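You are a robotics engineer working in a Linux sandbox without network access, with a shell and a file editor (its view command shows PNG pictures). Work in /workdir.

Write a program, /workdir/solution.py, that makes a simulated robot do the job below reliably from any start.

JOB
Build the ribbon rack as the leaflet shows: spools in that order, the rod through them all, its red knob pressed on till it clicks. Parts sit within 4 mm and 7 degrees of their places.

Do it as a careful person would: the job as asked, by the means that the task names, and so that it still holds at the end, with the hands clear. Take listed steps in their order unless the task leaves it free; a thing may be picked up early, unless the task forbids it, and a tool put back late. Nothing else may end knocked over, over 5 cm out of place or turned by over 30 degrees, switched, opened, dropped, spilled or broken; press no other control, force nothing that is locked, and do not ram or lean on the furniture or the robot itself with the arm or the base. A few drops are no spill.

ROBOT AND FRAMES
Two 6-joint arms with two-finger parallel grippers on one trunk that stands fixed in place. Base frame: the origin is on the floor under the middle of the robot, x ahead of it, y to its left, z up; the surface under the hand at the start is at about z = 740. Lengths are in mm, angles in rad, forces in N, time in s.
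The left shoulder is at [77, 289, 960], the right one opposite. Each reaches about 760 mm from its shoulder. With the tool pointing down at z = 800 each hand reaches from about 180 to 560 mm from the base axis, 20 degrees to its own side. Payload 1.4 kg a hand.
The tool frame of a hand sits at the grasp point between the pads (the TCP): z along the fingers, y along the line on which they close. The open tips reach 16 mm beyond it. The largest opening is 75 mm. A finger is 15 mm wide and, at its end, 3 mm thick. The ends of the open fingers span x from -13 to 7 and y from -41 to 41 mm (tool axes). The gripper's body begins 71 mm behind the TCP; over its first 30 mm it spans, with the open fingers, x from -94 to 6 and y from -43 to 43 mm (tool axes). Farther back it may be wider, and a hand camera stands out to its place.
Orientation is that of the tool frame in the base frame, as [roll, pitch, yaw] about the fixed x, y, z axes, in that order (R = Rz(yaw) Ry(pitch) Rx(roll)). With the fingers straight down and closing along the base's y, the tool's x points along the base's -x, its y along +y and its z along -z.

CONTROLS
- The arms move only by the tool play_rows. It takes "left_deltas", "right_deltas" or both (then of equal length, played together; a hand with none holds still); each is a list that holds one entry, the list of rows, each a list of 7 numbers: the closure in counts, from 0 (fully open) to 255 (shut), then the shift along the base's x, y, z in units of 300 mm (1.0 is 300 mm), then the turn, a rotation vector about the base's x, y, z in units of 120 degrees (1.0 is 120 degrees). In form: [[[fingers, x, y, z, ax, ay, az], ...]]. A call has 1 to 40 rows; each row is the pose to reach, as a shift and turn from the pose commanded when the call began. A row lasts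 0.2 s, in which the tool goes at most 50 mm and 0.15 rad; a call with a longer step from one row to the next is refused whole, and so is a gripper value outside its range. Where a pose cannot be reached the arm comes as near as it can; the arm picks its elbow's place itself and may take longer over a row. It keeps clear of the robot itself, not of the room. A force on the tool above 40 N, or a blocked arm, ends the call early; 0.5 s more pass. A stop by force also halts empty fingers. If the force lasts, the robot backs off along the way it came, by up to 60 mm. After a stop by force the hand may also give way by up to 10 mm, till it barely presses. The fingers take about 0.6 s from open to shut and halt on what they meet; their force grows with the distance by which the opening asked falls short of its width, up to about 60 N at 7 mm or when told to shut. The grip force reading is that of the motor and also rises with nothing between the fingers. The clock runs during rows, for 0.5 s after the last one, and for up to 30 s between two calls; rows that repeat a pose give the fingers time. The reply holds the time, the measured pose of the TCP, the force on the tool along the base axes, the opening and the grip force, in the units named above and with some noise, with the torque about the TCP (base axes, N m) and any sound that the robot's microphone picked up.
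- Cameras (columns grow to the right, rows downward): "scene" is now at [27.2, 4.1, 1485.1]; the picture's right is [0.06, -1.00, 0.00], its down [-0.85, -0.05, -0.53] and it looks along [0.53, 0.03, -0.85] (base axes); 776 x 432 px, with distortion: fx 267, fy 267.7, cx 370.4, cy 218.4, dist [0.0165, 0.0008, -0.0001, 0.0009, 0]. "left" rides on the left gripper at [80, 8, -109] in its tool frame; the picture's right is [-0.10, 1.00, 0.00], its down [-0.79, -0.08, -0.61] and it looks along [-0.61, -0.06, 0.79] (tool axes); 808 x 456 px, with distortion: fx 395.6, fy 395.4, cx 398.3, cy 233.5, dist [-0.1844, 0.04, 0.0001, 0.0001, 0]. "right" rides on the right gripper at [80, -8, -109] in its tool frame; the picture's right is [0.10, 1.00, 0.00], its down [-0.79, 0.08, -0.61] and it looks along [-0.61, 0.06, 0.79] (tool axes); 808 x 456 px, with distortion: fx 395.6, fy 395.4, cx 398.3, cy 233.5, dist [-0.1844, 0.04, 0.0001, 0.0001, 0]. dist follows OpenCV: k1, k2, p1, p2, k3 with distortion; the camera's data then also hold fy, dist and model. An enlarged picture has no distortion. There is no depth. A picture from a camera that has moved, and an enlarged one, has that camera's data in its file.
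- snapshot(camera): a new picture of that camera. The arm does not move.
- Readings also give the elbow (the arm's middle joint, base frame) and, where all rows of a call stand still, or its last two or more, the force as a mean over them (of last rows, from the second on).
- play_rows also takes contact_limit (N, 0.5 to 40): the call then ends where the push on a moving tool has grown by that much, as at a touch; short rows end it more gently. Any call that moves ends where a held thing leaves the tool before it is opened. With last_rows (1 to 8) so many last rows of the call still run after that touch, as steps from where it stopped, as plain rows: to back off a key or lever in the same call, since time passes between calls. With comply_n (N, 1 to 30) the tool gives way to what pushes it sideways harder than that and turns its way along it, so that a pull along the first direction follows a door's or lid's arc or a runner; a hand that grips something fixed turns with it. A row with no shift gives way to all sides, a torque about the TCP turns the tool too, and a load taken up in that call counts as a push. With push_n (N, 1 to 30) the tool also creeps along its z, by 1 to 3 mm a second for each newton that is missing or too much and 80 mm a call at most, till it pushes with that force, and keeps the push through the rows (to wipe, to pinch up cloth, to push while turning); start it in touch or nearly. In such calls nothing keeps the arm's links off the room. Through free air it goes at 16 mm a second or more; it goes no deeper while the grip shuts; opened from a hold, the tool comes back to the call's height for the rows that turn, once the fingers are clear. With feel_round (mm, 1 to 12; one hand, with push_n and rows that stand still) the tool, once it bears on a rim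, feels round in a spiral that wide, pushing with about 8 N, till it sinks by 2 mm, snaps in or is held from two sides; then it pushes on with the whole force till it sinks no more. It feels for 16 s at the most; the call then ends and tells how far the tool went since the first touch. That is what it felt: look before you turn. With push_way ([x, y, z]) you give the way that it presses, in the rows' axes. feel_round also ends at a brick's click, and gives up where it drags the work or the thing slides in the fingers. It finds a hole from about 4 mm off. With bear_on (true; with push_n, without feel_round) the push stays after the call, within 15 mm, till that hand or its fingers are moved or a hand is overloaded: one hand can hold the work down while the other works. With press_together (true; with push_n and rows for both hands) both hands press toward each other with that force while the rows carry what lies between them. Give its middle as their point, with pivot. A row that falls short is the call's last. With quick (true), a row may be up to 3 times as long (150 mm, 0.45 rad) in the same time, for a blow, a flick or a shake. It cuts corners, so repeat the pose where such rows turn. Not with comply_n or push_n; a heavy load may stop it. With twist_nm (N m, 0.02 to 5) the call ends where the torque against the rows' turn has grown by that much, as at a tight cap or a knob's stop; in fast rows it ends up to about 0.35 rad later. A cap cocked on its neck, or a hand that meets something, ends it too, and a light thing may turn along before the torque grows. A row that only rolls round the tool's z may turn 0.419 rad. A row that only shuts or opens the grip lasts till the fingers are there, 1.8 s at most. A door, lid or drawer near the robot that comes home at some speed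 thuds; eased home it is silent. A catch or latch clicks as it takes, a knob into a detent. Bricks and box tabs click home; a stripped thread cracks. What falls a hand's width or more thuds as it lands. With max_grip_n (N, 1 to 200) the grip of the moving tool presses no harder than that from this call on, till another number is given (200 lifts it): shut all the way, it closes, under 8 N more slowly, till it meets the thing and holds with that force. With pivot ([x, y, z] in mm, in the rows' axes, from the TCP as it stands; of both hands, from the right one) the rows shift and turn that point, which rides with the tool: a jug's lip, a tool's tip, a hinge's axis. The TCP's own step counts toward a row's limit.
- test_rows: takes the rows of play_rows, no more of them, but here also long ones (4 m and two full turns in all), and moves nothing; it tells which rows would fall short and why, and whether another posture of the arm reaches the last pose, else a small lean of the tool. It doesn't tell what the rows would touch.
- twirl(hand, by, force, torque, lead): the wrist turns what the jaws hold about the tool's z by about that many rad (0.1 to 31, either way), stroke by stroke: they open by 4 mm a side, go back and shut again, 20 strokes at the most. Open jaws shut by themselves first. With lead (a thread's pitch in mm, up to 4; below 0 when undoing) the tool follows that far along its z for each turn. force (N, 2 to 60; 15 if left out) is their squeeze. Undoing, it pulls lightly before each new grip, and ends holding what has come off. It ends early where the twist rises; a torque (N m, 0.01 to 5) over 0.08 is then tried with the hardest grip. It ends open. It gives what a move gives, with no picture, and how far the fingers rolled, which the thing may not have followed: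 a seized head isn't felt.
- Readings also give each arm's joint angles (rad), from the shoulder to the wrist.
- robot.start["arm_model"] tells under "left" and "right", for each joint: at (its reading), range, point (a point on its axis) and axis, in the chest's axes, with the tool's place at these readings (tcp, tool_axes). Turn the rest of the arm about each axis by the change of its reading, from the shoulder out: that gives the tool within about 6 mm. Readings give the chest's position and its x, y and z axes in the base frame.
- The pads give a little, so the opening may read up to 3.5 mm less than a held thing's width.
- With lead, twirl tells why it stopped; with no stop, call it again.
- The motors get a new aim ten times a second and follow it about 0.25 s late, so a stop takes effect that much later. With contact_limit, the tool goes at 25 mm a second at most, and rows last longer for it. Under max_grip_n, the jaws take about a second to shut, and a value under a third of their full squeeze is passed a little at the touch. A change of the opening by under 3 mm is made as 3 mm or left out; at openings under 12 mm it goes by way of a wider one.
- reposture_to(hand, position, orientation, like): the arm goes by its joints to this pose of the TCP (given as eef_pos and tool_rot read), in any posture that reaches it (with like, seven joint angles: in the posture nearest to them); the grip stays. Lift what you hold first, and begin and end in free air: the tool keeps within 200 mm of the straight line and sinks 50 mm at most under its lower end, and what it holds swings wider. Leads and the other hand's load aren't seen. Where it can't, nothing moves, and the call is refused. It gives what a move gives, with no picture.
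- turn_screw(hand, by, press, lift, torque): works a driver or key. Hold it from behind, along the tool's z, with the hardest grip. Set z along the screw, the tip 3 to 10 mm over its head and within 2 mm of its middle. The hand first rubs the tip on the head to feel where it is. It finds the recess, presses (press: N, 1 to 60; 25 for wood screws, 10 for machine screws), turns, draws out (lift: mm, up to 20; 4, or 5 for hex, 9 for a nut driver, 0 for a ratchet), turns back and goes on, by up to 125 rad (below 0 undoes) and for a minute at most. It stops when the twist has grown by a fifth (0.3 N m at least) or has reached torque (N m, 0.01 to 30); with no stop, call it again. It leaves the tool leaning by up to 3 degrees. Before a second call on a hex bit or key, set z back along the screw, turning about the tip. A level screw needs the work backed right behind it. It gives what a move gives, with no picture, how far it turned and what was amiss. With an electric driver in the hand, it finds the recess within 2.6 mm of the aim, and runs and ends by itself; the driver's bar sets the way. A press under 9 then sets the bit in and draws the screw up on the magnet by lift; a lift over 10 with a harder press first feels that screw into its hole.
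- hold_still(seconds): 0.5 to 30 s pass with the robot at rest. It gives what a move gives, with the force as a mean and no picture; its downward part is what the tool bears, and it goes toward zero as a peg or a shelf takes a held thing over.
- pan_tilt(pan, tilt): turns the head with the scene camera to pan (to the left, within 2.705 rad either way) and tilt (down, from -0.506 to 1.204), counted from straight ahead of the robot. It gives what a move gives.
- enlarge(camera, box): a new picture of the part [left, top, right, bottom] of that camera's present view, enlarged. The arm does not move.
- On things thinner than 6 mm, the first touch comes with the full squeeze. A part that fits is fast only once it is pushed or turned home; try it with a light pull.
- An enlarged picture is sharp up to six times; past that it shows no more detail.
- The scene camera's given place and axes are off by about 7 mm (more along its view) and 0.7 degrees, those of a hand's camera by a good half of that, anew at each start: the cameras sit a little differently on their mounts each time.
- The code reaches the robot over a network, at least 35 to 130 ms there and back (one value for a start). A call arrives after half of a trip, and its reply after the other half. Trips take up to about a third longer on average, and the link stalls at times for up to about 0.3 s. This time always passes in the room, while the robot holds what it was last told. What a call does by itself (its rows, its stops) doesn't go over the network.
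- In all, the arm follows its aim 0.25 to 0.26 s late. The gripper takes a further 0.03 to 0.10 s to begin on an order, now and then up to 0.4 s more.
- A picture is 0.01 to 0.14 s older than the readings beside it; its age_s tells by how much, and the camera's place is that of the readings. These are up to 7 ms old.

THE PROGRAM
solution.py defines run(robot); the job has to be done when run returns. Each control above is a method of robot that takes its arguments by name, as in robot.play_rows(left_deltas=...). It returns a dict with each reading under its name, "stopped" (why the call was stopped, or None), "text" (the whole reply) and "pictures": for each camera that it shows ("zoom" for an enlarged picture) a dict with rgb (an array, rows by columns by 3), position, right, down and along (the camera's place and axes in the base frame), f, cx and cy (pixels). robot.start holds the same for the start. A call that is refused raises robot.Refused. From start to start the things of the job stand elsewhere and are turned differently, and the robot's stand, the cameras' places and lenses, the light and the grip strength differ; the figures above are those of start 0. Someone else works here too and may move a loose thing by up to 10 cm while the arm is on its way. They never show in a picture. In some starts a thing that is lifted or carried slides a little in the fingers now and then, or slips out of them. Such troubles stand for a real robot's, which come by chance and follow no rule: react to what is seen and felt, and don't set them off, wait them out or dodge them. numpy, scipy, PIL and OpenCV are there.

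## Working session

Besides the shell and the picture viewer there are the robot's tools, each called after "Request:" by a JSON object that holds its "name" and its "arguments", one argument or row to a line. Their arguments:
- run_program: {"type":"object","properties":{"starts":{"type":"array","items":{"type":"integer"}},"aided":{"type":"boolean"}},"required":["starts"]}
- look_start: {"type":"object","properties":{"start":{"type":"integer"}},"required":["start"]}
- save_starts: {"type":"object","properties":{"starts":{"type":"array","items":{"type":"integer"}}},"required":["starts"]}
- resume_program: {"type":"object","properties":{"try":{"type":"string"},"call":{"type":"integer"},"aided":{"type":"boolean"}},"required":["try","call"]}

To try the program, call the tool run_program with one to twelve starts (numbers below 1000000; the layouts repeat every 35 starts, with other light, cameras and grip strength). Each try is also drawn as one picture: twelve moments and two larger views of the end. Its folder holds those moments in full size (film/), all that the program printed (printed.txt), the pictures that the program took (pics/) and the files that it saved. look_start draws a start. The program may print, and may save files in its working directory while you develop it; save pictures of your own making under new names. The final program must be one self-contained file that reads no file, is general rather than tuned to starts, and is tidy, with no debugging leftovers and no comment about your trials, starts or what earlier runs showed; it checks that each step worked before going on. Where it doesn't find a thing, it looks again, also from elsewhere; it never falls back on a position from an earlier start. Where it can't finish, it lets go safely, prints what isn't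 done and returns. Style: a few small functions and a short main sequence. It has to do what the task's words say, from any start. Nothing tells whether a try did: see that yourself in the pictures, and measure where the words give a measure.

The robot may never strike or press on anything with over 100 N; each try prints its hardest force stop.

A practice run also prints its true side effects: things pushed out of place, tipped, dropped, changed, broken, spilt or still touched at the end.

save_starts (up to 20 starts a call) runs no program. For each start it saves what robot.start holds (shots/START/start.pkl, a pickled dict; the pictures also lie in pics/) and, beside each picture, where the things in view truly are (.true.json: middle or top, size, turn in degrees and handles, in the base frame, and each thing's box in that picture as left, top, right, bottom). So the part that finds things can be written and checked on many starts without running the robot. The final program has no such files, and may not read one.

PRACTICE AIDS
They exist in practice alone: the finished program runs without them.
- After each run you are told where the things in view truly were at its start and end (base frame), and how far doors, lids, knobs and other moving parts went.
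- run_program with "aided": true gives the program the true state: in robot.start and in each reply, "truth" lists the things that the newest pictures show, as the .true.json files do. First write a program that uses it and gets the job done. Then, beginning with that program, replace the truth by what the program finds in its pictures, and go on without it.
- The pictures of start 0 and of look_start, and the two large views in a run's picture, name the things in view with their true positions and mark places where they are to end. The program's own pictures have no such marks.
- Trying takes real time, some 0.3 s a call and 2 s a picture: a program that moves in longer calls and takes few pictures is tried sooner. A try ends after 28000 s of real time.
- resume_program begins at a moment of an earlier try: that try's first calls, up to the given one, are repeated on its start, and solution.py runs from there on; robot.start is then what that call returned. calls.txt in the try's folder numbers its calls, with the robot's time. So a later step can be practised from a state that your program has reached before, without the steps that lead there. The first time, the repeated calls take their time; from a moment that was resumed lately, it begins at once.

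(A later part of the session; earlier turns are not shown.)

```bash
cd /workdir && cat src/f_cell.py
```

```text
# ---------------------------------------------------------------- the workplace

ROUND = turn(X, np.arange(0, 360, 15))
EVEN = turn(Z, [0, 180])
COLOURS = ('red', 'yellow', 'teal', 'purple')
REST = (250, 490, 980)                    # where the left hand waits; the right one waits opposite


class Cell:
    """The robot and the parts."""

    def __init__(self, robot):
        self.robot, self.belief = robot, Belief()
        self.head = Head(robot, self.belief)
        self.hands = self.left, self.right = [Hand(robot, self.belief, side) for side in ('left', 'right')]
        level, up, down = np.eye(4), turn(Y, -90), turn(Y, 90)
        self.base = Part(self.belief, 'base', 'wood', base_shape(), (4000, 25000), [(level, 180)], EVEN)
        self.ends = [Part(self.belief, 'end', 'white', end_shape(), (350, 6000), [(level, 180), (up, 360)], EVEN)
                     for _ in range(2)]
        self.spools = [Part(self.belief, colour + ' spool', colour, spool_shape(), (450, 3000), [(level, 180), (up, 1)],
                            np.concatenate(EVEN[:, None] @ ROUND), .2) for colour in COLOURS]
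        self.rod = Part(self.belief, 'rod', 'wood', rod_shape(), (350, 4000), [(level, 360)], ROUND)
        self.knob = Part(self.belief, 'knob', 'red', knob_shape(), (200, 800), [(up, 1), (down, 1), (level, 360)], ROUND, .65)
        self.parts = [self.base, *self.spools, *self.ends, self.rod, self.knob]
        self.holders, self.top, self.colours = [], None, None

    def known(self, but=None):
        return [part for part in self.parts if not part.lost and (but is None or but not in (part, part.parent))]

    def outfit(self, part):
        """The part's shape, hidden where other parts sit on it."""
        shape = copy.copy(part.shape)
        shape.solids = shape.solids + [planes @ inv(other.local) for other in self.parts if other.parent is part
                                       for planes in other.shape.solids]
        return shape

    def view(self, camera, points, margin, subject=None):
        blockers = [(gripper_shape(hand.opening), hand.pose, .7 if hand is camera else 3) for hand in self.hands]
        blockers += [(part.shape, part.pose, -.1) for part in self.known(subject)]
        return View(camera.lens.picture(camera.eye, points, margin), camera.eye, blockers)

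    def plausible(self, view, part, T):
        """Whether the part at this pose would show its colour and all its sides, and would not be where another one is."""
        apart = all(norm(apply(T, part.middle) - other.centre) > 15 for other in self.known(part))
        return apart and view.pinned(part.shape, T) > .0 and view.tinted(part.shape, T, part.colour) >= part.tint

    def sight(self, camera, part, reach, poses):
        """The best fit of the part near any of the poses: its score, its start, and what the belief takes in."""
        view = self.view(camera, apply(part.pose, part.shape.corners), reach, part)
        ray = part.centre - camera.eye[:3, 3]
        blur = .06 + .15 * norm(ray) / view.f
        bias = covariance(np.repeat([blur, np.degrees(blur / part.radius)], 3))
        bias[:3, :3] += np.outer(ray, ray) * (.4 * blur / part.radius) ** 2
        A = self.belief.relative(part, camera)
        doubt = A @ self.belief.P @ A.T + bias
        for score, T, narrowed, start in view.match(self.outfit(part), poses, doubt, reach):
            surprise = gap(T, start) @ np.linalg.solve(doubt, gap(T, start))
            if score > GOOD and surprise < 90 and (reach < 20 or self.plausible(view, part, T)):
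                return score, start, (T, doubt, narrowed)
        return 0., None, None

    def look(self, camera, part, reach=12):
        """Looks for a part within reach of where it is believed to be."""
        seen = self.sight(camera, part, reach, [part.pose])[2]
        if seen:
            self.belief.correct(part, camera, *seen)
        return bool(seen)

    def overview(self):
        """Takes a view of the whole workplace from the head, and sorts its colours."""
        self.top = self.view(self.head, [(250, -430, TABLE), (250, 560, TABLE), (720, 0, TABLE)], 0)
        table = np.median(self.top.colours(box(range(380, 700, 10), range(-450, 550, 10), (TABLE,))), axis=0)
        self.colours = masks(self.top.rgb, table)

    def bare(self, points):
        """Whether the overview shows nothing but the table, or wood, under each point."""
        bare = cv2.morphologyEx(self.colours['table'] | self.colours['wood'], cv2.MORPH_CLOSE, np.ones((3, 3)))
        return self.top.colours(points * (1, 1, 0) + TABLE * Z, bare) > 0

    def spots(self, part):
        """Where the overview has patches of the part's colour and size."""
        view, colours = self.top, self.colours
        taken, spots = [other.centre for other in self.known(part) if other.colour == part.colour], []
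        for area, pixel in blobs(colours[part.colour]) + (blobs(colours['wood'] | colours['table']) if part is self.rod else []):
            spot = view.cast(pixel, TRAY + 15)
            area *= (apply(inv(view.T), spot)[2] / view.f) ** 2
            if part.area[0] < area < part.area[1] and 170 < spot[0] < 720 and abs(spot[1]) < 650:
                if all(norm((other - spot)[:2]) > 22 for other in taken + spots):
                    spots.append(spot)
        return spots

    def guesses(self, part):
        """Sets of poses in which a loose part may lie, the likeliest first, each with its spread."""
        spots = sorted(self.spots(part), key=lambda spot: norm(spot - part.centre)) + [part.centre]
        if part is self.base:
            return [(part.lying(spot, TABLE), (30, 30, .3, .1, .1, 10)) for spot in spots]
        guesses = [(part.lying(spot, TRAY - 1), (30, 30, 5, 3, 3, 10)) for spot in spots] + [([part.pose], (30, 30, 5, 3, 3, 10))]
        for spot in spots:
            if self.base.shape.distance(apply(inv(self.base.pose), spot)) < 30:
                tilts = shift(*spot) @ np.concatenate([turn(X, [0, 20, -20]), turn(Y, [20, -20])]) @ shift(*-spot)
                guesses.append((np.concatenate(tilts[:, None] @ part.lying(spot, TABLE + 32)), (30, 30, 15, 12, 12, 10)))
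        return guesses

    def seek(self, part):
        """Finds a loose part wherever it lies; if it does not, the part stays lost."""
        last, best = part.pose, (0., part.pose, None, (30, 30, 5, 3, 3, 10))
        for poses, spread in self.guesses(part):
            if best[0] < SURE:
                part.put(None, poses[0], spread)
                found = *self.sight(self.head, part, 40, poses), spread
                best = found if found[0] > best[0] else best
        _, start, seen, spread = best
        part.put(None, start, spread)
        if seen:
            self.belief.correct(part, self.head, *seen)
            part.local = min(part.local @ part.turns, key=lambda pose: norm(gap(pose, last)[3:]))
            part.lost = False

    def survey(self):
        """Finds the base and all loose parts anew; for what is missing, once more with the hands elsewhere."""
        self.holders = []
        for part in self.parts:
            part.lost = part.parent is None
        for rest in (REST, (130, 560, 900)):
            self.park(*self.hands, rest=rest)
            self.overview()
            for part in self.parts:
                if part.lost:
                    self.seek(part)
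            if not any(part.lost for part in self.parts):
                return
        raise Trouble('not to be seen: ' + ', '.join(part.name for part in self.parts if part.lost))

    def read_leaflet(self):
        """Puts the spools in the order in which the leaflet draws their colours side by side."""
        colours = masks(self.view(self.head, box((640, 950), (-300, 450), (TABLE, TABLE + 60)), 0).rgb)
        rows = [[]]
        for spool in self.spools:
            rows = [row + [blob] for row in rows for blob in blobs(colours[spool.colour])[:5]]

        def looseness(row):
            return np.ptp([pixel for _, pixel in row], axis=0).sum() / min(area for area, _ in row) ** .5
        row = min(rows, key=looseness, default=None)
        if row is None or looseness(row) > 5:
            raise Trouble('the leaflet is not to be read')
        self.spools = [self.spools[k] for k in np.argsort([pixel[0] for _, pixel in row])]

    def park(self, *hands, rest=REST):
        for hand in hands:
            side = 1 if hand is self.left else -1
            goal = grip(np.multiply(rest, (1, side, 1)), side * 20, 0)
            if norm(gap(goal, hand.pose)[:3]) > 40:
                hand.travel(goal)
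```

```bash
cd /workdir && cat src/e_hand.py src/g_handling.py
```

```text
# ---------------------------------------------------------------- the arms

class Arm:
    """The kinematics of one arm, for many postures at once."""
    WEIGHTS = np.array([1, 1, 1, 200, 200, 200])

    def __init__(self, start, side):
        model = start['arm_model'][side]
        self.used = np.flatnonzero(norm(model['axis'], axis=1) > .5)
        self.zero, self.axes = np.array(model['at'])[self.used], unit(np.array(model['axis'])[self.used])
        self.low, self.high = np.array(model['range'])[self.used].T
        self.points = np.array(model['point'])[self.used] + start['chest position']
        self.tool = shift(*np.add(model['tcp'], start['chest position']))
        self.tool[:3, :3] = Rotation.from_matrix(np.transpose(model['tool_axes'])).as_matrix()

    def place(self, joints):
        """The tool's poses, and how the joints move them."""
        T, axes, points = np.tile(np.eye(4), (len(joints), 1, 1)), [], []
        for axis, point, change in zip(self.axes, self.points, (joints - self.zero).T):
            axes.append(T[:, :3, :3] @ axis)
            points.append(apply(T, [point])[:, 0])
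            T = T @ (shift(*point) @ turn(axis, np.degrees(change)) @ shift(*-point))
        T = T @ self.tool
        return T, np.concatenate([np.cross(axes, T[:, :3, 3] - points), axes], axis=2).transpose(1, 2, 0)

    def solve(self, poses, offsets=0., seed=None):
        """The joints that bring the tool nearest to the poses, and how far it stays off."""
        joints = np.tile(np.array([0, .5, 1.3, .8, 1.57, 0]) if seed is None else seed, (len(poses), 1))
        low, high = self.low + offsets, self.high + offsets
        for _ in range(40):
            T, J = self.place(joints)
            error, J = self.WEIGHTS * gap(poses, T), self.WEIGHTS[:, None] * J
            pull = np.einsum('nij,ni->nj', J, error)
            free = np.where(pull > 0, joints < high, joints > low)
            J, damping = J * free[:, None], np.multiply.outer(20 + 200 * norm(error, axis=1), np.eye(6))
            step = np.linalg.solve(J.swapaxes(1, 2) @ J + damping, (pull * free)[..., None])[..., 0]
            if abs(step).max() < 2e-5:
                break
            joints = np.clip(joints + step, low, high)
        return joints, norm(error, axis=1)


class Hand:
    """An arm with its gripper and camera. Its poses are true ones, as far as the belief knows.

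    source: where its load can be put down again; way_out: where it has to go before it may rise.
    """
    parent = None

    def __init__(self, robot, belief, side):
        self.robot, self.belief, self.side = robot, belief, side
        self.arm, self.lens = Arm(robot.start, side), Lens(robot, side)
        self.offsets, self.closure = np.zeros(6), 0.
        self.load = self.source = self.way_out = None
        belief.join(self)
        belief.doubt(self, np.diag(np.radians([.8, 1.5, 2, 3, 3, 3]) ** 2))
        self.read(robot.start)
        self.aim = self.reading
        self.mount = inv(self.reading) @ camera_pose(robot.start['pictures'][side])

    def read(self, reply):
        self.reading = shift(*reply[self.side + '_eef_pos'])
        self.reading[:3, :3] = Rotation.from_euler('xyz', reply[self.side + '_tool_rot']).as_matrix()
        seed = np.array(reply[self.side + '_joint angles'])[self.arm.used]
        self.joints = self.arm.solve(self.reading[None], seed=seed)[0][0]
        self.opening, self.force = reply[self.side + '_gripper_width'], np.array(reply[self.side + '_wrist_force'])
        self.adjust(0.)

    def adjust(self, change):
        self.offsets = self.offsets + change
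        (self.pose,), (self.J,) = self.arm.place((self.joints + self.offsets)[None])

    def doubt(self, share):
        """Allows for a change in the joints' offsets; a share of 1 is what a long move brings."""
        self.belief.doubt(self, share * np.diag(np.radians([.15, .2, .3, .3, .3, .3]) ** 2))

    def leverage(self):
        return adjoint(shift(*self.pose[:3, 3])) @ self.J

    @property
    def eye(self):
        return self.pose @ self.mount

    def calibrate(self):
        """Finds how the camera sits on its mount from where it sees the open fingers."""
        fingers = gripper_shape(self.opening)
        fingers.solids = []
        view = View(self.lens.picture(self.mount, fingers.points, 10), self.mount, faint=.08)
        lever = adjoint(shift(*self.mount[:3, 3]))
        score, T = view.match(fingers, [np.eye(4)], lever @ covariance((5, 5, 5, .5, .5, .5)) @ lever.T, 14)[0][:2]
        if score < .65:
            return False
        self.mount = inv(T) @ self.mount
        return True

    def strain(self, poses):
        """How hard the poses are to reach: about 1 near a joint's limit or with the elbow nearly straight."""
        joints, miss = self.arm.solve(poses, self.offsets)
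        joints -= self.offsets
        room = np.minimum(joints - self.arm.low - (0, 0, .65, 0, 0, 0), self.arm.high - joints)
        return np.where(miss < .5, 3 * np.exp(-room / .1).sum(axis=1), np.inf)

    def readings(self, goals, speed):
        """What the motors have to read, row by row, on straight lines through the goals."""
        joints = self.arm.solve(np.array(path([self.pose, *goals], speed)), self.offsets)[0]
        return list(self.arm.place(joints - self.offsets)[0])

    def rows(self, readings):
        units = np.repeat([300, np.radians(120)], 3)
        return [[[self.closure, *map(float, gap(reading, self.aim) / units)] for reading in readings]]

    def arrive(self, reply, reading, free):
        """Takes in a call's reply. The arm's lag in free air is made up for in the next call."""
        before = self.joints
        self.read(reply)
        self.doubt(min(norm(self.joints - before) + .12, 1))
        halted = reply['stopped'] or 'out of reach' in reply['text']
        lag = gap(self.reading, reading) * (free and norm(self.force) < 10)
        self.aim = self.reading if halted else nudge(reading, .6 * lag)

    def play(self, readings, **options):
        rows = self.rows(path([self.aim, *readings], 45, .14))
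        reply = self.robot.play_rows(**{self.side + '_deltas': rows}, **options)
        self.arrive(reply, readings[-1], not options)
        return reply

    def move(self, *goals, speed=30):
        readings = self.readings(goals, speed)
        readings.append(readings[-1])
        for part in np.array_split(readings, len(readings) // 28 + 1):
            reply = self.play(part)
            if self.load and self.opening < 4:
                raise Trouble(f'the {self.load.name} left the {self.side} hand')
            if reply['stopped'] or norm(gap(self.reading, part[-1])[:3]) > 15:
                raise Trouble(f'the {self.side} arm did not get through')

    def travel(self, goal, height=CLEAR):
        """Goes up, across at a clear height, and down."""
        ends = np.array([shift(z=max(0, height - T[2, 3])) @ T for T in (self.pose, goal)])
        if norm(gap(*ends)[3:]) > 1:
            half = self.arm.place(self.arm.solve(ends, self.offsets)[0].mean(axis=0, keepdims=True))[0][0]
            half[:3, 3] = ends[:, :3, 3].mean(axis=0)
            ends = [ends[0], half, ends[1]]
        self.move(*ends, goal)

    def press(self, goal, force):
        """Goes slowly toward a pose, till it meets a force."""
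        readings = self.readings([goal], 3)
        return self.play(readings + readings[-1:], contact_limit=force)

    def leaning(self, way, step, bearing):
        """The next aim of a firm push: a step on, giving way to the sides and keeping the tool's bearing."""
        sideways = np.clip(.2 * (self.force - way * (self.force @ way)), -1.5, 1.5)
        return nudge(self.aim, np.r_[step * way + sideways, .8 * gap(bearing, self.reading)[3:]])

    def ease(self):
        """Stops pressing on whatever the tool touches."""
        self.play([self.reading] * 2, contact_limit=40)

    def jaws(self, opening):
        self.closure = float(np.clip(255 * (1 - opening / 75), 0, 255))
        self.robot.play_rows(**{self.side + '_deltas': self.rows([self.aim])})
        self.read(self.robot.hold_still(seconds=.5))


# ---------------------------------------------------------------- picking and placing

SLIDE = (1.5, .3, 1.5, .7, 3, .7)         # how far a load may have slid in the fingers, in tool axes
LOOSE_GRIPS = np.array([grip((0, 0, 0), yaw, tilt) @ shift(z=-back) for back in (0, 5, 10)
                        for tilt in (0, 90, -90, 20, -20, 70, -70, 110, -110, -45, -40) for yaw in (0, 180)])
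Plan = namedtuple('Plan', 'effort hand turn grip place opening')


def effort(cell, hand, poses, opening, but=None, floor=TRAY):
    """How hard the tool's poses are to reach, and how near the tool and its line of sight come to things."""
    shape, sight = gripper_shape(opening), np.linspace((88, 0, -120), PAD, 12)[:-3]
    points = np.vstack([shape.corners, shape.points[::6], box(range(-95, 8, 17), range(-56, 57, 16), (-60,)), sight])
    radii = np.where(points[:, 0] > 75, 13, 0)
    cost = np.full(poses.shape[:-2], np.inf)
    some = (poses[..., 2, 2] < -.5) & (abs(poses[..., 2, 1]) < .4)
    if some.any():
        world = apply(poses[some], points)
        heights = world[..., 2] - radii - floor
        room = heights[:, points[:, 2] < -20].min(axis=1) - (RIM - TRAY)
        room = np.minimum(room, (world[..., ::2] - TRUNK).max(axis=2).min(axis=1))
        for other, T in [(part.shape, part.pose) for part in cell.known(but) if part.parent is not hand] + cell.holders:
            room = np.minimum(room, (other.distance(apply(inv(T), world)) - radii).min(axis=1))
        cost[some] = np.where(np.minimum(room, heights.min(axis=1)) > 1, 5 / room, np.inf)
        cost[some] += hand.strain(poses[some]) + hand.strain(shift(z=60) @ poses[some])
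    return cost


def choose(cell, hand, part, grips, opening, places, detours=0., floor=TRAY):
    """The easiest plan for picking the part with one of the grips and taking it to one of the places."""
    turns = part.turns[:1] if part is cell.base else part.turns
    picks, drops = part.pose @ turns[:, None, None] @ grips, np.array(places)[:, None] @ grips
    cost = effort(cell, hand, picks, opening, part, min(TRAY, apply(part.pose, part.shape.corners)[:, 2].min()))
    cost = cost + effort(cell, hand, drops, opening, part, floor) + np.reshape(detours, (-1, 1))
    cost += np.linspace(0, 1, len(grips)) + 20 * abs(picks[..., 2, 1] - drops[..., 2, 1])
    i, j, k = np.unravel_index(cost.argmin(), cost.shape)
    return Plan(cost[i, j, k], hand, turns[i], grips[k], places[j], opening)


def confirm(cell, camera, part, reach=12):
    if not cell.look(camera, part, reach):
        raise Trouble(f'the {part.name} is not where it was expected')


def fetch(cell, hand, part, hold, opening):
    """Goes to the part in stages, with a look at each, and grips it."""
    hand.jaws(opening)
    goal = part.pose @ hold
    aside = np.array([shift(*90 * unit(Z - goal[:3, 2])) @ goal @ shift(y=y) for y in (-35, 35)])
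    hand.travel(aside[hand.strain(aside).argmin()])
    part.doubt((6, 6, 0, 0, 0, 3))
    confirm(cell, hand, part, 25)
    hand.move(shift(z=35) @ part.pose @ hold)
    confirm(cell, hand, part)
    hand.move(part.pose @ hold, speed=10)
    confirm(cell, hand, part)
    for _ in range(3):
        if norm(gap(part.pose @ hold, hand.pose)[:3]) > 1.2:
            hand.move(part.pose @ hold, speed=10)
            cell.look(hand, part)
    hand.jaws(0)
    if not -4.5 < hand.opening - part.shape.width(hold) < 4:
        hand.jaws(opening)
        raise Trouble(f'the grip on the {part.name} missed')
    part.put(hand, inv(hand.pose) @ part.pose, (1, 1, 1, 2, 2, 2), PAD)
    hand.load, hand.source = part, hand.pose


def release(hand, opening, parent=None):
    part, pose = hand.load, hand.load.pose
    hand.load = hand.way_out = None
    hand.jaws(opening)
    part.put(parent, pose if parent is None else inv(parent.pose) @ pose, (1, 1, 1, 2, 2, 2))


def lift(cell, part, plan, height):
    if plan.effort == np.inf:
        raise Trouble(f'the {part.name} is out of reach')
    part.local = part.local @ plan.turn
    fetch(cell, plan.hand, part, plan.grip, plan.opening)
    plan.hand.move(shift(z=height) @ plan.hand.pose, speed=10)


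def set_down(cell, hand, place, opening):
    part = hand.load
    hand.travel(carrying(hand, shift(z=35) @ place), hand.pose[2, 3] if part is cell.base else CLEAR)
    check_load(cell, hand, [hand])
    hand.move(carrying(hand, shift(z=8) @ place), speed=12)
    hand.press(carrying(hand, shift(z=-2) @ place), 8)
    release(hand, opening)
    part.put(None, place, (3, 3, .3, .1, .1, 2) if part is cell.base else (5, 5, 1, 2, 2, 3))
    hand.move(shift(z=60) @ hand.pose, speed=15)


def relay(cell, part, grips, places, detours):
    """Moves a part, with either hand, to the place on the table that takes the least effort and detour."""
    plan = min((choose(cell, hand, part, grips, min(75, part.shape.width(grips[0]) + spare), places, detours + 50 / spare, TABLE)
                for hand in cell.hands for spare in (24, 10)), key=lambda plan: plan.effort)
    try:
        lift(cell, part, plan, 35)
        set_down(cell, plan.hand, plan.place, plan.opening)
    except Trouble:
        empty_hands(cell)
        raise
    confirm(cell, plan.hand, part)
    cell.park(plan.hand)
    confirm(cell, cell.head, part)


def places_beside(cell, part):
    """All the poses in which a part could rest on the bare table beside the rack."""
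    places = np.concatenate([part.lying(spot, TABLE) for spot in apply(cell.base.pose, box((-60, 0, 60), (-100, 100), (0,)))])
    feet = apply(places, box(*np.linspace(part.shape.corners.min(axis=0) - 15, part.shape.corners.max(axis=0) + 15, 7).T))
    free = (cell.bare(feet) & (cell.base.shape.distance(apply(inv(cell.base.pose), feet)) > 0)).all(axis=1)
    if not free.any():
        raise Trouble(f'there is no room to put the {part.name} down')
    return places[free]


def pick(cell, hand, part, grips, opening, place):
    """Picks a part up so that the hand can take it to its place; one that lies badly is first laid better."""
    holder = part.shape, shift(z=TRAY + 16 - apply(part.pose, part.shape.corners)[:, 2].max()) @ part.pose
    for _ in range(3):
        plan = choose(cell, hand, part, grips, opening, [place])
        if plan.effort < 40:
            lift(cell, part, plan, 25)
            cell.holders.append(holder)
            return
        cell.park(*cell.hands)
        places = places_beside(cell, part)
        later = effort(cell, hand, places[:, None, None] @ part.turns[:, None] @ grips, opening, part, TABLE).min(axis=(1, 2))
        turned = norm([gap(places @ symmetry, place)[:, 3:] for symmetry in part.turns], axis=2).min(axis=0)
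        relay(cell, part, shift(*part.middle) @ LOOSE_GRIPS, places, np.minimum(later, 10 + 6 * turned))
    raise Trouble(f'the {part.name} does not come to lie well')


def get_clear(cell):
    """Takes the hands away from whatever they touch; they keep only what they carry."""
    for hand in cell.hands:
        hand.ease()
        hand.doubt(4)
        if hand.load and hand.opening < 4:
            release(hand, 40)
        elif not hand.load and hand.closure > 250:
            hand.jaws(hand.opening + 20)
        if hand.way_out is not None:
            hand.move(hand.way_out, speed=6)
            hand.way_out = None
    cell.park(*sorted(cell.hands, key=lambda hand: -hand.pose[2, 3]))


def empty_hands(cell):
    """Puts back what the hands carry, and takes them out of the way."""
    get_clear(cell)
    for hand in cell.hands:
        if hand.load:
            hand.travel(shift(z=20) @ hand.source)
            hand.press(shift(z=-3) @ hand.source, 8)
            release(hand, hand.opening + 20)
            cell.park(hand)


def carrying(hand, pose):
    """The tool's pose that brings its load to a pose."""
    return pose @ inv(hand.load.local)


def steer(cell, hand, place, way, within):
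    """Moves the load to a place in the rack's frame, again and again till it rests near enough.

    It always arrives along the way that it is to go on, so that the joints' friction does not turn it aside then.
    """
    for _ in range(5):
        hand.move(*carrying(hand, cell.base.pose @ [shift(*-9 * way) @ place, place]), speed=4)
        if (abs(offset(cell, hand.load, place)[:3]) < within).all():
            return


def regard(cell, part, cameras, needed=True):
    """Looks at the base and a part with each camera, and tells whether one of them showed both."""
    seen = np.array([(cell.look(camera, cell.base), cell.look(camera, part)) for camera in cameras])
    both = seen.all(axis=1).any()
    if not seen[:, 0].any() or needed and not both:
        raise Trouble(f'the {part.name} and the base are not both to be seen')
    return both


def check_load(cell, hand, cameras):
    """Finds how the load sits in the fingers, where it may have slid or swung."""
    def found(camera):
        if cell.look(camera, hand.load):
            return True
        hand.load.doubt(np.multiply(4, SLIDE), PAD)
        return cell.look(camera, hand.load, 18)
    hand.load.doubt(SLIDE, PAD)
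    if not any([found(camera) for camera in cameras]):
        raise Trouble(f'the {hand.load.name} is not to be seen in the {hand.side} hand')


def verify(cell, part, place, cameras):
    """Checks that a part that was let go sits in its place; if it does not, it counts as loose again."""
    if not regard(cell, part, cameras, needed=False) or norm(offset(cell, part, place)[:3]) > 3:
        part.put(None, part.pose, SLIDE)
        raise Trouble(f'the {part.name} did not stay in its place')


def line_up(cell, hand, place, way, cameras, within):
    """Brings the load to a place in the rack's frame, looking at both till they agree."""
    for _ in range(4):
        steer(cell, hand, place, way, np.multiply(within, .8))
        regard(cell, hand.load, cameras)
        error = offset(cell, hand.load, place)
        if (abs(error[:3]) < within).all() and norm(error[3:]) < .02:
            return


def offset(cell, part, place):
    """How far a part is from its place in the rack, in the rack's axes."""
    return gap(inv(cell.base.pose) @ part.pose, place)


def watch(cell, hand, point, yaws, tilts, distance, aside=0):
    """Takes a hand to where its camera has a free view of the point."""
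    poses = np.array([grip(point, yaw, tilt) @ shift(0, aside, -distance) for yaw in yaws for tilt in tilts])
    cost = effort(cell, hand, poses, 75) + np.linspace(0, 1, len(poses))
    if cost.min() < np.inf:
        hand.travel(poses[cost.argmin()])
    return cost.min() < np.inf
```

```bash
cd /workdir && cat src/h_steps.py src/z_main.py
```

```text
# ---------------------------------------------------------------- the steps

BASE_GRIPS = np.array([grip((0, 0, z), yaw, tilt) for tilt in (0, 10, 20, -15, 30)
                       for yaw, z in ((0, 25.5), (180, 25.5), (90, 29.5), (270, 29.5))])
END_GRIPS = np.array([grip((0, 0, 9), 90, tilt) for tilt in (15, 25, 35, 5, 45)])
SPOOL_GRIPS = np.array([turn(X, lean) @ grip((0, 0, 1), 0, tilt) for lean in (0, 8, -8) for tilt in (15, 5, 25)])
SHAFT_GRIPS = np.array([grip((-58, 0, z), 180, tilt) for z in (0, 4) for tilt in (40, 35, 30)])
HEAD_GRIP = grip((-ROD - 11.5, 0, 0), 0, 42)
KNOB_GRIPS = np.array([grip((12.3, 0, 0), 0, tilt) for tilt in (-42, -28, -15)])


def get_ready(cell):
    """Takes the hands out of the head's view, checks their cameras and reads the leaflet."""
    cell.park(*cell.hands)
    for hand in cell.hands:
        if not hand.calibrate():
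            raise Trouble(f'the {hand.side} camera does not show the fingers')
    cell.head.aim(0., 1.)
    cell.read_leaflet()


def label_votes(cell, camera):
    """Positive if the camera sees the label on the base's side of -y, or none on the other."""
    eye = apply(inv(cell.base.pose), camera.eye[:3, 3])
    side = np.sign(eye[1])
    facing = (abs(eye[1]) - 44) / norm(eye)
    if facing < .2:
        return 0.
    middle, flanks = (apply(cell.base.pose, box(xs, (44 * side,), (7, 9, 11))) for xs in (range(-26, 27, 2), (-50, -45, -40, 40, 45, 50)))
    view = cell.view(camera, flanks, 10)
    redness = [np.median(view.colours(points)[:, 0]) + 1. for points in (middle, flanks)]
    return facing * side * np.clip(redness[0] / redness[1] - .85, -.12, .12)


def study_base(cell):
    """Looks at the base from several sides, which shows each arm's error and the label's side."""
    votes = label_votes(cell, cell.head)
    for hand, side in ((cell.right, 1), (cell.left, -1)):
        for yaw, tilt, aside in ((40, 25, 0), (65, 15, 70), (10, 30, -70)):
            if watch(cell, hand, cell.base.centre, side * (yaw + np.array([0, 15, -15])), tilt + np.arange(0, 25, 8), 170, side * aside):
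                confirm(cell, hand, cell.base, 45)
                votes += label_votes(cell, hand)
        cell.park(hand)
    if votes < 0:
        cell.base.local = cell.base.local @ turn(Z, 180)


def end_place(side):
    return shift(side * SLOT, 0, AXIS)


def spool_place(k):
    return shift((k - 1.5) * PITCH, 0, AXIS)


def work_place(cell):
    """A free spot between the trays, label toward the robot, where both hands reach all of the rack."""
    cell.overview()
    front = np.mean([spool.centre[0] for spool in cell.spools]) - 75
    spots = np.array([shift(x, y, TABLE + FEET) @ turn(Z, yaw) for x in np.arange(max(front, 380), max(front, 380) + 50, 20)
                      for y in range(-100, 170, 8) for yaw in (-90, -80, -70)])
    free = np.zeros(len(spots))
    for margin in range(12, 50, 4):
        footprint = box(np.linspace(-85 - margin, 85 + margin, 25), np.linspace(-44 - margin / 2, 44 + margin / 2, 9), (0,))
        free += cell.bare(apply(spots, footprint)).all(axis=1)
    spots, free = spots[free > 0], free[free > 0]
    if not len(spots):
        raise Trouble('there is no room for the rack')
    cost = 6 / free + .02 * abs(heading(spots[:, :2, 0].T) + 90)
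    for hand, poses in ((cell.right, end_place(-1) @ END_GRIPS), (cell.left, spool_place(3) @ SPOOL_GRIPS[:3]),
                        (cell.left, shift(-70, 0, AXIS) @ HEAD_GRIP[None]), (cell.right, shift(65, 0, AXIS) @ KNOB_GRIPS[:1])):
        poses = np.concatenate(spots[:, None] @ poses)
        cost += (hand.strain(poses) + hand.strain(shift(z=70) @ poses)).reshape(len(spots), -1).min(axis=1)
    if cost.min() == np.inf:
        raise Trouble('the free room is out of reach')
    return spots[cost.argmin()]


def set_base(cell):
    """Sets the base where both hands can work on it, with the label toward the robot."""
    base, place = cell.base, work_place(cell)
    for _ in range(6):
        error = gap(place, base.pose)
        if norm(error[:2]) > 10 or abs(error[5]) > .07:
            stages = shift(20) @ place @ turn(Z, [45, -45, 90, -90, 180])
            relay(cell, base, BASE_GRIPS, [place, *stages], np.array([0, 5, 5, 7, 7, 15]))
        elif label_votes(cell, cell.head) < 0:
            base.local = base.local @ turn(Z, 180)
        else:
            return
    raise Trouble('the base does not stay where it is put')


def press_home(cell, hand, place, cameras):
    """Lowers an end gently into its slot and presses it home; where it catches, lifts it and comes a little aside."""
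    for aside in 2 * ((0, -.7), (-.4, -.7), (.4, -.7), (0, 0)):
        line_up(cell, hand, shift(*aside, 15) @ place, -Z, cameras, (.5, .8, 1.5))
        hand.press(carrying(hand, cell.base.pose @ shift(*aside) @ place), 20)
        if offset(cell, hand.load, place)[2] < 6:
            hand.press(carrying(hand, cell.base.pose @ shift(z=-8) @ place), 20)
            hand.ease()
            return
        hand.move(carrying(hand, cell.base.pose @ shift(z=16) @ place), speed=6)
        cell.base.doubt((1, 1, 0, 0, 0, .5))
        check_load(cell, hand, cameras)
    raise Trouble('the end does not go into its slot')


def fit_end(cell, side):
    """The right hand presses an end into a slot, while the left camera watches."""
    hand, other, place = cell.right, cell.left, end_place(side)
    if any(end.parent is cell.base and side * end.local[0, 3] > 0 for end in cell.ends):
        return
    cell.park(other)
    end = hand.load or max((end for end in cell.ends if end.parent is None), key=lambda end: end.centre[1])
    if not hand.load:
        pick(cell, hand, end, END_GRIPS, 36, cell.base.pose @ place)
    hand.travel(carrying(hand, cell.base.pose @ shift(3 * side, 0, 40) @ place))
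    yaw = heading(cell.base.pose[:2, 0])
    second = watch(cell, other, apply(cell.base.pose, place[:3, 3]), yaw + np.array([20, 35, 5]), (42, 35), 260)
    cameras = [other, hand] if second else [hand]
    check_load(cell, hand, cameras)
    regard(cell, end, cameras)
    steer(cell, hand, shift(3 * side, 0, 16) @ place, -Z, 2)
    press_home(cell, hand, place, cameras)
    release(hand, 30, cell.base)
    hand.move(shift(z=45) @ hand.pose, speed=12)
    verify(cell, end, place, cameras)


def fit_spool(cell, k):
    """The left hand lays a spool in its pocket, while the right camera watches."""
    hand, other, spool, place = cell.left, cell.right, cell.spools[k], spool_place(k)
    if spool.parent is cell.base:
        return
    if k == 0:
        cell.park(hand)
    second = watch(cell, other, apply(cell.base.pose, (0, 0, AXIS)), (45, 30, 60), (42, 35), 290)
    cameras = [other, hand] if second else [hand, cell.head]
    if not hand.load:
        pick(cell, hand, spool, SPOOL_GRIPS, 75, cell.base.pose @ place)
    hand.travel(carrying(hand, cell.base.pose @ shift(z=75) @ place))
    check_load(cell, hand, cameras)
    regard(cell, spool, cameras)
    inward = shift((2.5, 1, 1, -1.8)[k])
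    line_up(cell, hand, shift(z=60) @ inward @ place, -Z, cameras, (1, 2, 2))
    hand.move(carrying(hand, cell.base.pose @ shift(z=35) @ inward @ place), speed=8)
    line_up(cell, hand, shift(z=21) @ place, -Z, cameras, (.7, 1.5, 2))
    hand.press(carrying(hand, cell.base.pose @ shift(z=-1) @ place), 10)
    if offset(cell, spool, place)[2] > 3:
        raise Trouble(f'the {spool.name} did not go into its pocket')
    release(hand, 68, cell.base)
    spool.put(cell.base, place, (.5, .5, .5, 1, 1, 1))
    hand.move(shift(z=70) @ hand.pose, speed=12)
    verify(cell, spool, place, cameras)


def take_rod(cell):
    """The right hand brings the rod, and the left hand takes it by the head."""
    rod, left, right = cell.rod, cell.left, cell.right
    cell.park(left)
    meeting = shift(340, -50, 900) @ turn(Z, -90)
    if not right.load:
        pick(cell, right, rod, SHAFT_GRIPS, 36, meeting)
    right.travel(carrying(right, meeting))
    check_load(cell, right, [right])
    cell.look(cell.head, rod)
    fetch(cell, left, rod, HEAD_GRIP, 45)
    left.source, right.load = carrying(left, cell.base.pose @ shift(TIP, -90, 9)), None
    right.jaws(45)
    right.move(right.pose @ shift(z=-50))


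def rod_place(tip):
    return shift(tip, 0, AXIS)


def fit_rod(cell):
    """The left hand pushes the rod through the ends and the spools, while the right camera watches."""
    rod, hand, other = cell.rod, cell.left, cell.right
    if rod.parent is cell.base:
        return
    if not hand.load:
        take_rod(cell)
    cell.park(other)
    hand.travel(carrying(hand, cell.base.pose @ shift(z=30) @ rod_place(-85)))
    second = watch(cell, other, apply(cell.base.pose, (-70, 0, AXIS)), (15, 30, 0, 45), (42, 35), 260)
    cameras = [other if second else cell.head, hand]
    check_load(cell, hand, cameras)
    regard(cell, rod, cameras)
    line_up(cell, hand, rod_place(-68), X, cameras, (2, .6, .6))
    hand.way_out = carrying(hand, cell.base.pose @ rod_place(-90))
    for tip in (-45, -5, 45, 65, TIP + 1):
        hand.press(carrying(hand, cell.base.pose @ rod_place(tip)), 10)
        cell.base.doubt((3, 3, 0, 0, 0, 2))
        rod.doubt((1, .3, 1, 1, 1, 1), PAD)
        regard(cell, rod, cameras, needed=False)
        if offset(cell, rod, rod_place(tip))[0] < -8:
            raise Trouble('the rod does not go through')
    release(hand, 45, cell.base)
    rod.put(cell.base, rod_place(TIP), (1.5, .3, .3, .2, .2, .2))
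    hand.move(hand.pose @ shift(z=-50), speed=12)


def bring_knob(cell):
    """The right hand brings the knob before the rod's tip, while the left camera watches from the side."""
    knob, hand, other = cell.knob, cell.right, cell.left
    if not hand.load:
        pick(cell, hand, knob, KNOB_GRIPS, 45, cell.base.pose @ rod_place(TIP + 22))
    hand.travel(carrying(hand, cell.base.pose @ shift(z=25) @ rod_place(TIP + 22)))
    yaws = heading(cell.base.pose[:2, 0]) + np.array([50, 35, 65])
    second = watch(cell, other, apply(cell.base.pose, (TIP, 0, AXIS)), yaws, (42, 35), 260)
    cameras = [other if second else cell.head, hand]
    check_load(cell, hand, cameras)
    cell.base.doubt((2, 2, 0, 0, 0, 1))
    regard(cell, knob, cameras)
    line_up(cell, hand, rod_place(TIP + 8), -X, cameras, (2, .7, .7))


def slip_on(cell):
    """Slips the knob over the rod's tip; where it catches, draws back and comes a little higher or lower."""
    hand, other, end = cell.right, cell.left, max(cell.ends, key=lambda end: end.local[0, 3])
    tip = apply(inv(other.pose), cell.rod.pose[:3, 3])
    hand.way_out = carrying(hand, cell.base.pose @ rod_place(TIP + 22))
    for rise in (.4, 1.2, -.4, 2, .4, -1.2):
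        end.doubt((0, 1, .7, 0, 0, 0))
        regard(cell, end, [hand])
        before = shift(TIP + 4, end.local[1, 3], end.local[2, 3] + rise)
        line_up(cell, hand, before, -X, [hand], (2, .5, .5))
        for _ in range(2):
            hand.press(carrying(hand, cell.base.pose @ shift(-15) @ before), 8)
            move_both(cell, [other.aim, hand.reading])
            cell.base.doubt((1, 1, 0, 0, 0, .5))
            cell.knob.doubt(np.multiply(.4, SLIDE), PAD)
            regard(cell, cell.knob, [hand], needed=False)
            confirm(cell, other, cell.base)
            if apply(inv(cell.knob.pose) @ other.pose, tip)[0] > 6:
                return
        hand.move(carrying(hand, cell.base.pose @ before), speed=6)
    raise Trouble('the knob does not go on the rod')


def move_both(cell, readings):
    paths = [path([hand.aim, reading], 10) for hand, reading in zip(cell.hands, readings)]
    count = max(map(len, paths)) + 2
    reply = cell.robot.play_rows(**{hand.side + '_deltas': hand.rows((poses + poses[-1:] * count)[:count])
                                    for hand, poses in zip(cell.hands, paths)})
    for hand, reading in zip(cell.hands, readings):
        hand.arrive(reply, reading, False)
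    return reply


def squeeze(cell):
    """Presses the knob on while the left hand keeps the rod's head against the rack; tells whether it clicked."""
    left, right, along = cell.left, cell.right, cell.base.pose[:3, 0]
    starts, replies = [hand.reading for hand in cell.hands], []

    def clicked():
        return any(sound in str(reply.get('heard')) for reply in replies for sound in ('snap', 'click'))
    while len(replies) < 35 and not clicked() and max(norm(left.force), norm(right.force)) < 34:
        behind = gap(starts[0], left.reading)[:3] @ along - .25 * left.force @ along
        replies.append(move_both(cell, [left.leaning(along, np.clip(2 + .7 * behind, 0, 4), starts[0]),
                                        right.leaning(-along, 2, starts[1])]))
        if replies[-1]['stopped']:
            break
    for _ in range(2):
        replies.append(move_both(cell, [hand.reading for hand in cell.hands]))
    return clicked()


def take_hold(cell, hand, part, hold):
    """Grips the rod's head or the knob where it sits on the rack."""
    hand.jaws(45)
    hand.travel(part.pose @ hold @ shift(z=-50))
    for back in (15, 0, 0):
        regard(cell, part, [hand], needed=False)
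        hand.move(part.pose @ hold @ shift(z=-back), speed=10)
    hand.jaws(0)
    if not 17 < hand.opening < 24:
        raise Trouble(f'the grip on the {part.name} missed')


def fit_knob(cell):
    """The left hand holds the rod's head, and the right one presses the knob on till it clicks."""
    knob, hand, other = cell.knob, cell.right, cell.left
    if knob.parent is not cell.base:
        bring_knob(cell)
    take_hold(cell, other, cell.rod, HEAD_GRIP)
    if hand.load:
        slip_on(cell)
    else:
        take_hold(cell, hand, knob, KNOB_GRIPS[0])
    clicked = squeeze(cell)
    hand.load = hand.way_out = None
    knob.put(cell.base, rod_place(TIP - 12), (2, .3, .3, .5, .5, .5))
    cell.base.doubt((3, 3, 0, 0, 0, 2))
    hand.jaws(45)
    hand.move(hand.pose @ shift(z=-50), speed=12)
    other.press(shift(*6 * cell.base.pose[:3, 0]) @ other.pose, 8)
    other.jaws(45)
    other.move(other.pose @ shift(z=-50), speed=12)
    if not clicked:
        verify(cell, knob, rod_place(TIP - 11), [hand])
        raise Trouble('the knob did not click')


def inspect(cell):
    """Looks the finished rack over, with the hands out of the way."""
    cell.park(*cell.hands)
    places = [end_place(np.sign(end.local[0, 3])) for end in cell.ends] + [spool_place(k) for k in range(4)]
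    for part, place in zip(cell.ends + cell.spools + [cell.knob], places + [rod_place(TIP - 12)]):
        part.doubt((1.5, 1, 1, 1, 1, 1))
        regard(cell, part, [cell.head])
        if norm(offset(cell, part, place)[:3]) > 4:
            raise Trouble(f'the {part.name} is not in its place')


# ---------------------------------------------------------------- the job

TRIES = 5


def attempt(cell, step, *arguments):
    for k in range(TRIES):
        try:
            if k:
                get_clear(cell)
                cell.survey()
            step(cell, *arguments)
            return True
        except (Trouble, cell.robot.Refused) as trouble:
            print(f'Trouble: {trouble}.')
    return False


def run(robot):
    cell = Cell(robot)
    steps = [('read the leaflet', get_ready), ('find the parts', Cell.survey), ('find the label', study_base),
             ('set the base', set_base), ('first end', fit_end, 1), ('second end', fit_end, -1),
             *[(f'spool {k + 1}', fit_spool, k) for k in range(4)], ('rod', fit_rod), ('knob', fit_knob), ('last look', inspect)]
    for k, (_, *step) in enumerate(steps):
        if not attempt(cell, *step):
            print('Not done: ' + ', '.join(name for name, *_ in steps[k:]) + '.')
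            attempt(cell, empty_hands)
            return
```

```bash
cd /workdir && cat dev/hooks.py dev/dbg2.py dev/state.py dev/drop2.py build.sh dev/resume.sh /tmp/p.py; ls runs | tail -30
```

```text
# ======== development hooks
import pickle, traceback, os
np.set_printoptions(precision=1,suppress=True,linewidth=170)
DBG=dict(n=0,calls=0,t=0.,cell=None,truth=None,save=True,views={})
def _d(m): return np.r_[m[:3],np.degrees(m[3:])]
_LOG=open('log.txt','w',buffering=1)
def log(*a): print(f"[{DBG['calls']} {DBG['t']:.0f}s]",*a,file=_LOG)
_print=print
def print(*a,**k):
    if 'file' in k: return _print(*a,**k)
    _print(f"[{DBG['calls']}]",*a); log('PRINT',*a)
_tinted=View.tinted
def tinted(s,shape,T,c):
    r=_tinted(s,shape,T,c); log('     tint',c,round(r,2)); return r
View.tinted=tinted
_pinned=View.pinned
def pinned(s,shape,T):
    r=_pinned(s,shape,T); log('     pinned',round(r,2),len(s.outline(shape,T)[0])); return r
View.pinned=pinned
class Spy:
    def __init__(s,r): s._r=r; s.start=r.start; s.Refused=r.Refused
    def __getattr__(s,k):
        f=getattr(s._r,k)
        def g(**kw):
            r=f(**kw); DBG['calls']+=1; DBG['t']=r.get('time',DBG['t']) or DBG['t']
            if r.get('truth'): DBG['truth']=r['truth']
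            if r.get('stopped'): log('   STOP',k,r['stopped'])
            for key in r:
                if 'sound' in key or 'heard' in key:
                    if r[key]: log('   SOUND',key,r[key])
            if k=='play_rows' and len([x for x in kw if 'deltas' not in x]): log('   call',{x:kw[x] for x in kw if 'deltas' not in x},'F',[r[h+'_wrist_force'] for h in('left','right') if h+'_deltas' in kw]); DBG['last']=r
            return r
        return g
_match=View.match
def match(s,shape,poses,doubt,reach):
    f=_match(s,shape,poses,doubt,reach); DBG['fit']=(s,shape,f,poses); DBG['chi']=gap(f[0][1],f[0][3])@np.linalg.solve(doubt,gap(f[0][1],f[0][3])) if f else 0; return f
View.match=match
_sight=Cell.sight
def sight(s,camera,part,reach,poses):
    r=_sight(s,camera,part,reach,poses)
    v,shape,f,ps=DBG['fit']; DBG['n']+=1; cam=getattr(camera,'side','head')
    txt=f"{DBG['n']} {cam} {part.name} {'ok' if r[0]>GOOD else 'FAIL'} {' '.join('%.2f'%x[0] for x in f[:2])}"
    log(' look',txt,_d(gap(f[0][1],f[0][3])) if f else '','chi',round(DBG['chi']))
    if DBG['save']:
        os.makedirs('looks',exist_ok=True)
        cv2.imwrite('looks/%03d.jpg'%DBG['n'],overlay(v,shape,f[0][1] if f else ps[0],txt)[...,::-1])
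    return r
Cell.sight=sight
def traced(name,show=None):
    f=globals()[name]
    def g(*a,**k):
        if not show: log('>>',name,*[getattr(x,'name',getattr(x,'side',x if isinstance(x,(int,float)) else '')) for x in a[1:]])
        r=f(*a,**k)
        if show: log('  =',name,show(r,*a))
        return r
    globals()[name]=g
for n in ('get_ready','study_base','set_base','fit_end','fit_spool','fetch','fit_rod','fit_knob','get_clear','empty_hands','take_rod','inspect','bring_knob','slip_on','squeeze','take_hold','relay','tidy','put_back','give_up'):
    if n in globals(): traced(n)
traced('offset',lambda r,*a:(a[1].name,_d(r)))
traced('label_votes',lambda r,*a:round(float(r),3))
traced('work_place',lambda r,*a:(r[:3,3],round(heading(r[:2,0]))))
traced('choose',lambda r,c,h,p,*a:(h.side,p.name,round(float(r.effort),2),'z',np.round((p.pose@r.turn@r.grip)[:3,2]*10,0),'yaw',round(heading(-(p.pose@r.turn@r.grip)[:2,0])),'to',r.place[:3,3],np.round(r.place[:3,0]*10)))
_jaws=Hand.jaws
def jaws(s,o,*a,**k):
    _jaws(s,o,*a,**k)
    if o==0: log('   grip',s.side,s.opening)
Hand.jaws=jaws
_arrive=Hand.arrive
def arrive(s,reply,reading,free):
    _arrive(s,reply,reading,free)
    e=_d(gap(reading,s.reading))
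    if free and norm(s.force)>6: log('   FORCE',s.side,s.force,e)
    if free and (norm(e[:3])>6 or norm(e[3:])>2): log('   SHORT',s.side,e,' | '.join(l for l in reply['text'].split('\n') if ': [' not in l[:30] and len(l)>34))
Hand.arrive=arrive
_look=Cell.look
def look(s,camera,part,*a,**k):
    b=part.local.copy(); r=_look(s,camera,part,*a,**k)
    if isinstance(part.parent,Hand):
        e=_d(gap(part.local,b))
        if norm(e[:3])>2 or norm(e[3:])>3: log('   SLID',part.name,e)
    return r
Cell.look=look
_overview=Cell.overview
def overview(s):
    _overview(s); cv2.imwrite('overview%d.png'%DBG['calls'],s.top.rgb[...,::-1])
Cell.overview=overview
KEEP=('local','offsets','closure','mount','aim','reading','joints','opening','force','source','way_out','lost')
RESUME=None
def dump(c,tag):
    m=c.belief.members; ix=lambda x:None if x is None else m.index(x)
    st=c.robot.start
    slim={k:v for k,v in st.items() if k not in('pictures','truth','text')}
    slim['pictures']={k:{a:(b.shape if a=='rgb' else b) for a,b in p.items()} for k,p in st['pictures'].items()}
    S=dict(P=c.belief.P,start=slim,spools=[ix(x) for x in c.spools],holders=[([ix(p) for p in c.parts if p.shape is s][0],T) for s,T in c.holders],
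      members=[({k:v for k,v in vars(x).items() if k in KEEP},ix(x.parent),ix(getattr(x,'load',None))) for x in m],calls=DBG['calls'],tag=tag,extra={k:v for k,v in vars(c).items() if isinstance(v,(np.ndarray,float,int,bool))})
    os.makedirs('states',exist_ok=True); pickle.dump(S,open('states/%03d_%s.pkl'%(DBG['calls'],tag),'wb'))
_ci=Cell.__init__
def ci(s,r):
    DBG['cell']=s
    if not RESUME: return _ci(s,r)
    S=RESUME; truth=r.start.get('truth'); r.start=dict(S['start'],truth=truth)
    r.start['pictures']={k:dict(p,rgb=np.zeros(p['rgb'],np.uint8)) for k,p in S['start']['pictures'].items()}
    _ci(s,r); m=s.belief.members; s.belief.P=S['P']; DBG['calls']=S['calls']; vars(s).update(S['extra'])
    for x,(v,p,l) in zip(m,S['members']):
        vars(x).update(v); x.parent=None if p is None else m[p]
        if isinstance(x,Hand): x.load=None if l is None else m[l]; x.adjust(0.)
    s.spools=[m[i] for i in S['spools']]; s.holders=[(m[i].shape,T) for i,T in S['holders']]
Cell.__init__=ci
_attempt=attempt
def attempt(cell,step,*a):
    tag=[k for k,v in {**globals(),'survey':Cell.survey}.items() if v is step][0]+''.join(map(str,a))
    if RESUME and not DBG.get('resumed'):
        if tag!=RESUME['tag']: return True
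        DBG['resumed']=True
    dump(cell,tag)
    return _attempt(cell,step,*a)
_run=run
def run(robot):
    try: _run(Spy(robot))
    except Exception as e: log(traceback.format_exc()); print('CRASH',DBG['calls'],repr(e),[f.name for f in traceback.extract_tb(e.__traceback__) if f.name!='g'])
    c=DBG['cell']
    if robot.start.get('truth'):
        T={}
        for t in robot.snapshot(camera='scene')['truth']: T.setdefault(t['name'],[]).append(t)
        try:
            b=T['ribbon rack base'][0]; B=inv(shift(*b['centre'][:2],742)@turn(Z,b['yaw']))
            want=[(k+' ribbon spool',0,((i-1.5)*PITCH,0,45.5)) for i,k in enumerate(COLOURS)]+[('wooden ribbon rod',0,(-1,0,46)),('red end knob',0,(74.5,0,46))]
            e=[norm(apply(B,T[n][i]['centre'])-w) for n,i,w in want]+[norm(abs(apply(B,t['centre']))-(59,0,39)) for t in T['white rack end']]
            print('VERDICT','good' if max(e)<4 else 'BAD',np.array(e))
        except Exception as x: print('VERDICT BAD',repr(x))
    for h in c.hands: log('offsets',h.side,np.degrees(h.offsets))
    for p in c.known()[:0]: log(p.name,p.centre,round(heading(p.pose[:2,0])))
def overlay(view,shape,T,label=''):
    im=view.rgb.copy()
    P,uv,n=view.outline(shape,T)
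    if len(P):
        off,w=view.crossings(uv,n,3); ok=(w*np.exp(-.5*off**2)).max(axis=1)>.3
        for (u,v),o in zip(uv,ok): cv2.circle(im,(int(round(u)),int(round(v))),1,(0,200,0) if o else (255,0,255),-1)
    cv2.putText(im,label,(4,18),0,.6,(0,0,0),3); cv2.putText(im,label,(4,18),0,.6,(255,255,0),1)
    return im
def sheet(ims,n,out,maxw=1800):
    from PIL import Image
    h=max(i.shape[0] for i in ims); w=max(i.shape[1] for i in ims)
    M=np.zeros((h*((len(ims)+n-1)//n),w*n,3),np.uint8)
    for k,i in enumerate(ims): M[(k//n)*h:(k//n)*h+i.shape[0],(k%n)*w:(k%n)*w+i.shape[1]]=i
    M=Image.fromarray(M)
    if M.width>maxw: M=M.resize((maxw,int(M.height*maxw/M.width)),Image.LANCZOS)
    M.save(out)
exec(open('/workdir/dev/fake.py').read())
def load(run,tag):
    S=pickle.load(open(sorted(glob.glob(f'/workdir/runs/{run}/states/*_{tag}.pkl'))[0],'rb'))
    class R: pass
    r=R(); r.start=dict(S['start']); r.start['pictures']={k:dict(p,rgb=np.zeros(p['rgb'],np.uint8)) for k,p in S['start']['pictures'].items()}
    s=Cell(r); m=s.belief.members; s.belief.P=S['P']; vars(s).update(S['extra'])
    for x,(v,p,l) in zip(m,S['members']):
        vars(x).update(v); x.parent=None if p is None else m[p]
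        if isinstance(x,Hand): x.load=None if l is None else m[l]; x.adjust(0.)
    s.spools=[m[i] for i in S['spools']]; s.holders=[(m[i].shape,T) for i,T in S['holders']]
    return s
# fault injection: one drop per named part at a random point of its first carry
_hmove=Hand.move
def _drop(s):
    log('INJECT drop',s.load.name,s.load.centre); print('INJECT',s.load.name,s.load.centre.round())
    s.closure=255*(1-min(75,s.opening+6)/75); s.robot.play_rows(**{s.side+'_deltas':s.rows([s.aim]*3)})
    s.robot.hold_still(seconds=.5); s.opening=0.
    n=s.load.name; release(s,min(75,s.load.shape.width(inv(s.load.local))+15))
    raise Trouble(f'the {n} left the {s.side} hand')
def hmove(s,*goals,speed=30):
    if 'rng' not in DBG:
        DBG['rng']=np.random.default_rng(int(abs(s.mount[0,3])*1e6)); DBG['drops']=PLAN(DBG['rng'])
    D=DBG['drops']
    if s.load and len(goals)>2 and s.opening>4:
        for d in D:
            if d[0] in s.load.name:
                d[1]-=1
                if d[1]==0:
                    rd=s.readings(goals,speed); k=DBG['rng'].integers(1,len(rd)+1)
                    for part in np.array_split(rd[:k],k//28+1): s.play(part)
                    _drop(s)
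    return _hmove(s,*goals,speed=speed)
Hand.move=hmove
#!/bin/bash
cd /workdir
if [ "$1" = final ]; then cat src/*.py > solution.py; else cat src/*.py dev/dbg2.py > solution.py; echo >> solution.py; cat dev/hooks.py "$@" >> solution.py; fi
python3 -m py_compile solution.py && wc -l solution.py
#!/bin/bash
# usage: dev/resume.sh RUN TAG [extra files]
cd /workdir; f=$(ls runs/$1/states/*_$2.pkl | head -1); shift 2
python3 -c "
import base64,zlib,sys
print('import base64,zlib; RESUME=pickle.loads(zlib.decompress(base64.b64decode(%r)))'%base64.b64encode(zlib.compress(open('$f','rb').read())).decode())" > /tmp/resume_state.py
./build.sh /tmp/resume_state.py "$@"; echo $f
def PLAN(r): return [['end',r.integers(1,3)],['spool',r.integers(1,5)]]
052_start61
052_start62
052_start63
052_start64
052_start65
052_start66
052_start67
052_start68
052_start69
053_start60
053_start66
053_start69
053_start70
053_start75
053_start76
053_start81
053_start82
053_start84
053_start85
053_start94
053_start97
054_start94
055_start71
055_start72
055_start73
055_start74
055_start77
055_start78
055_start79
055_start80
```

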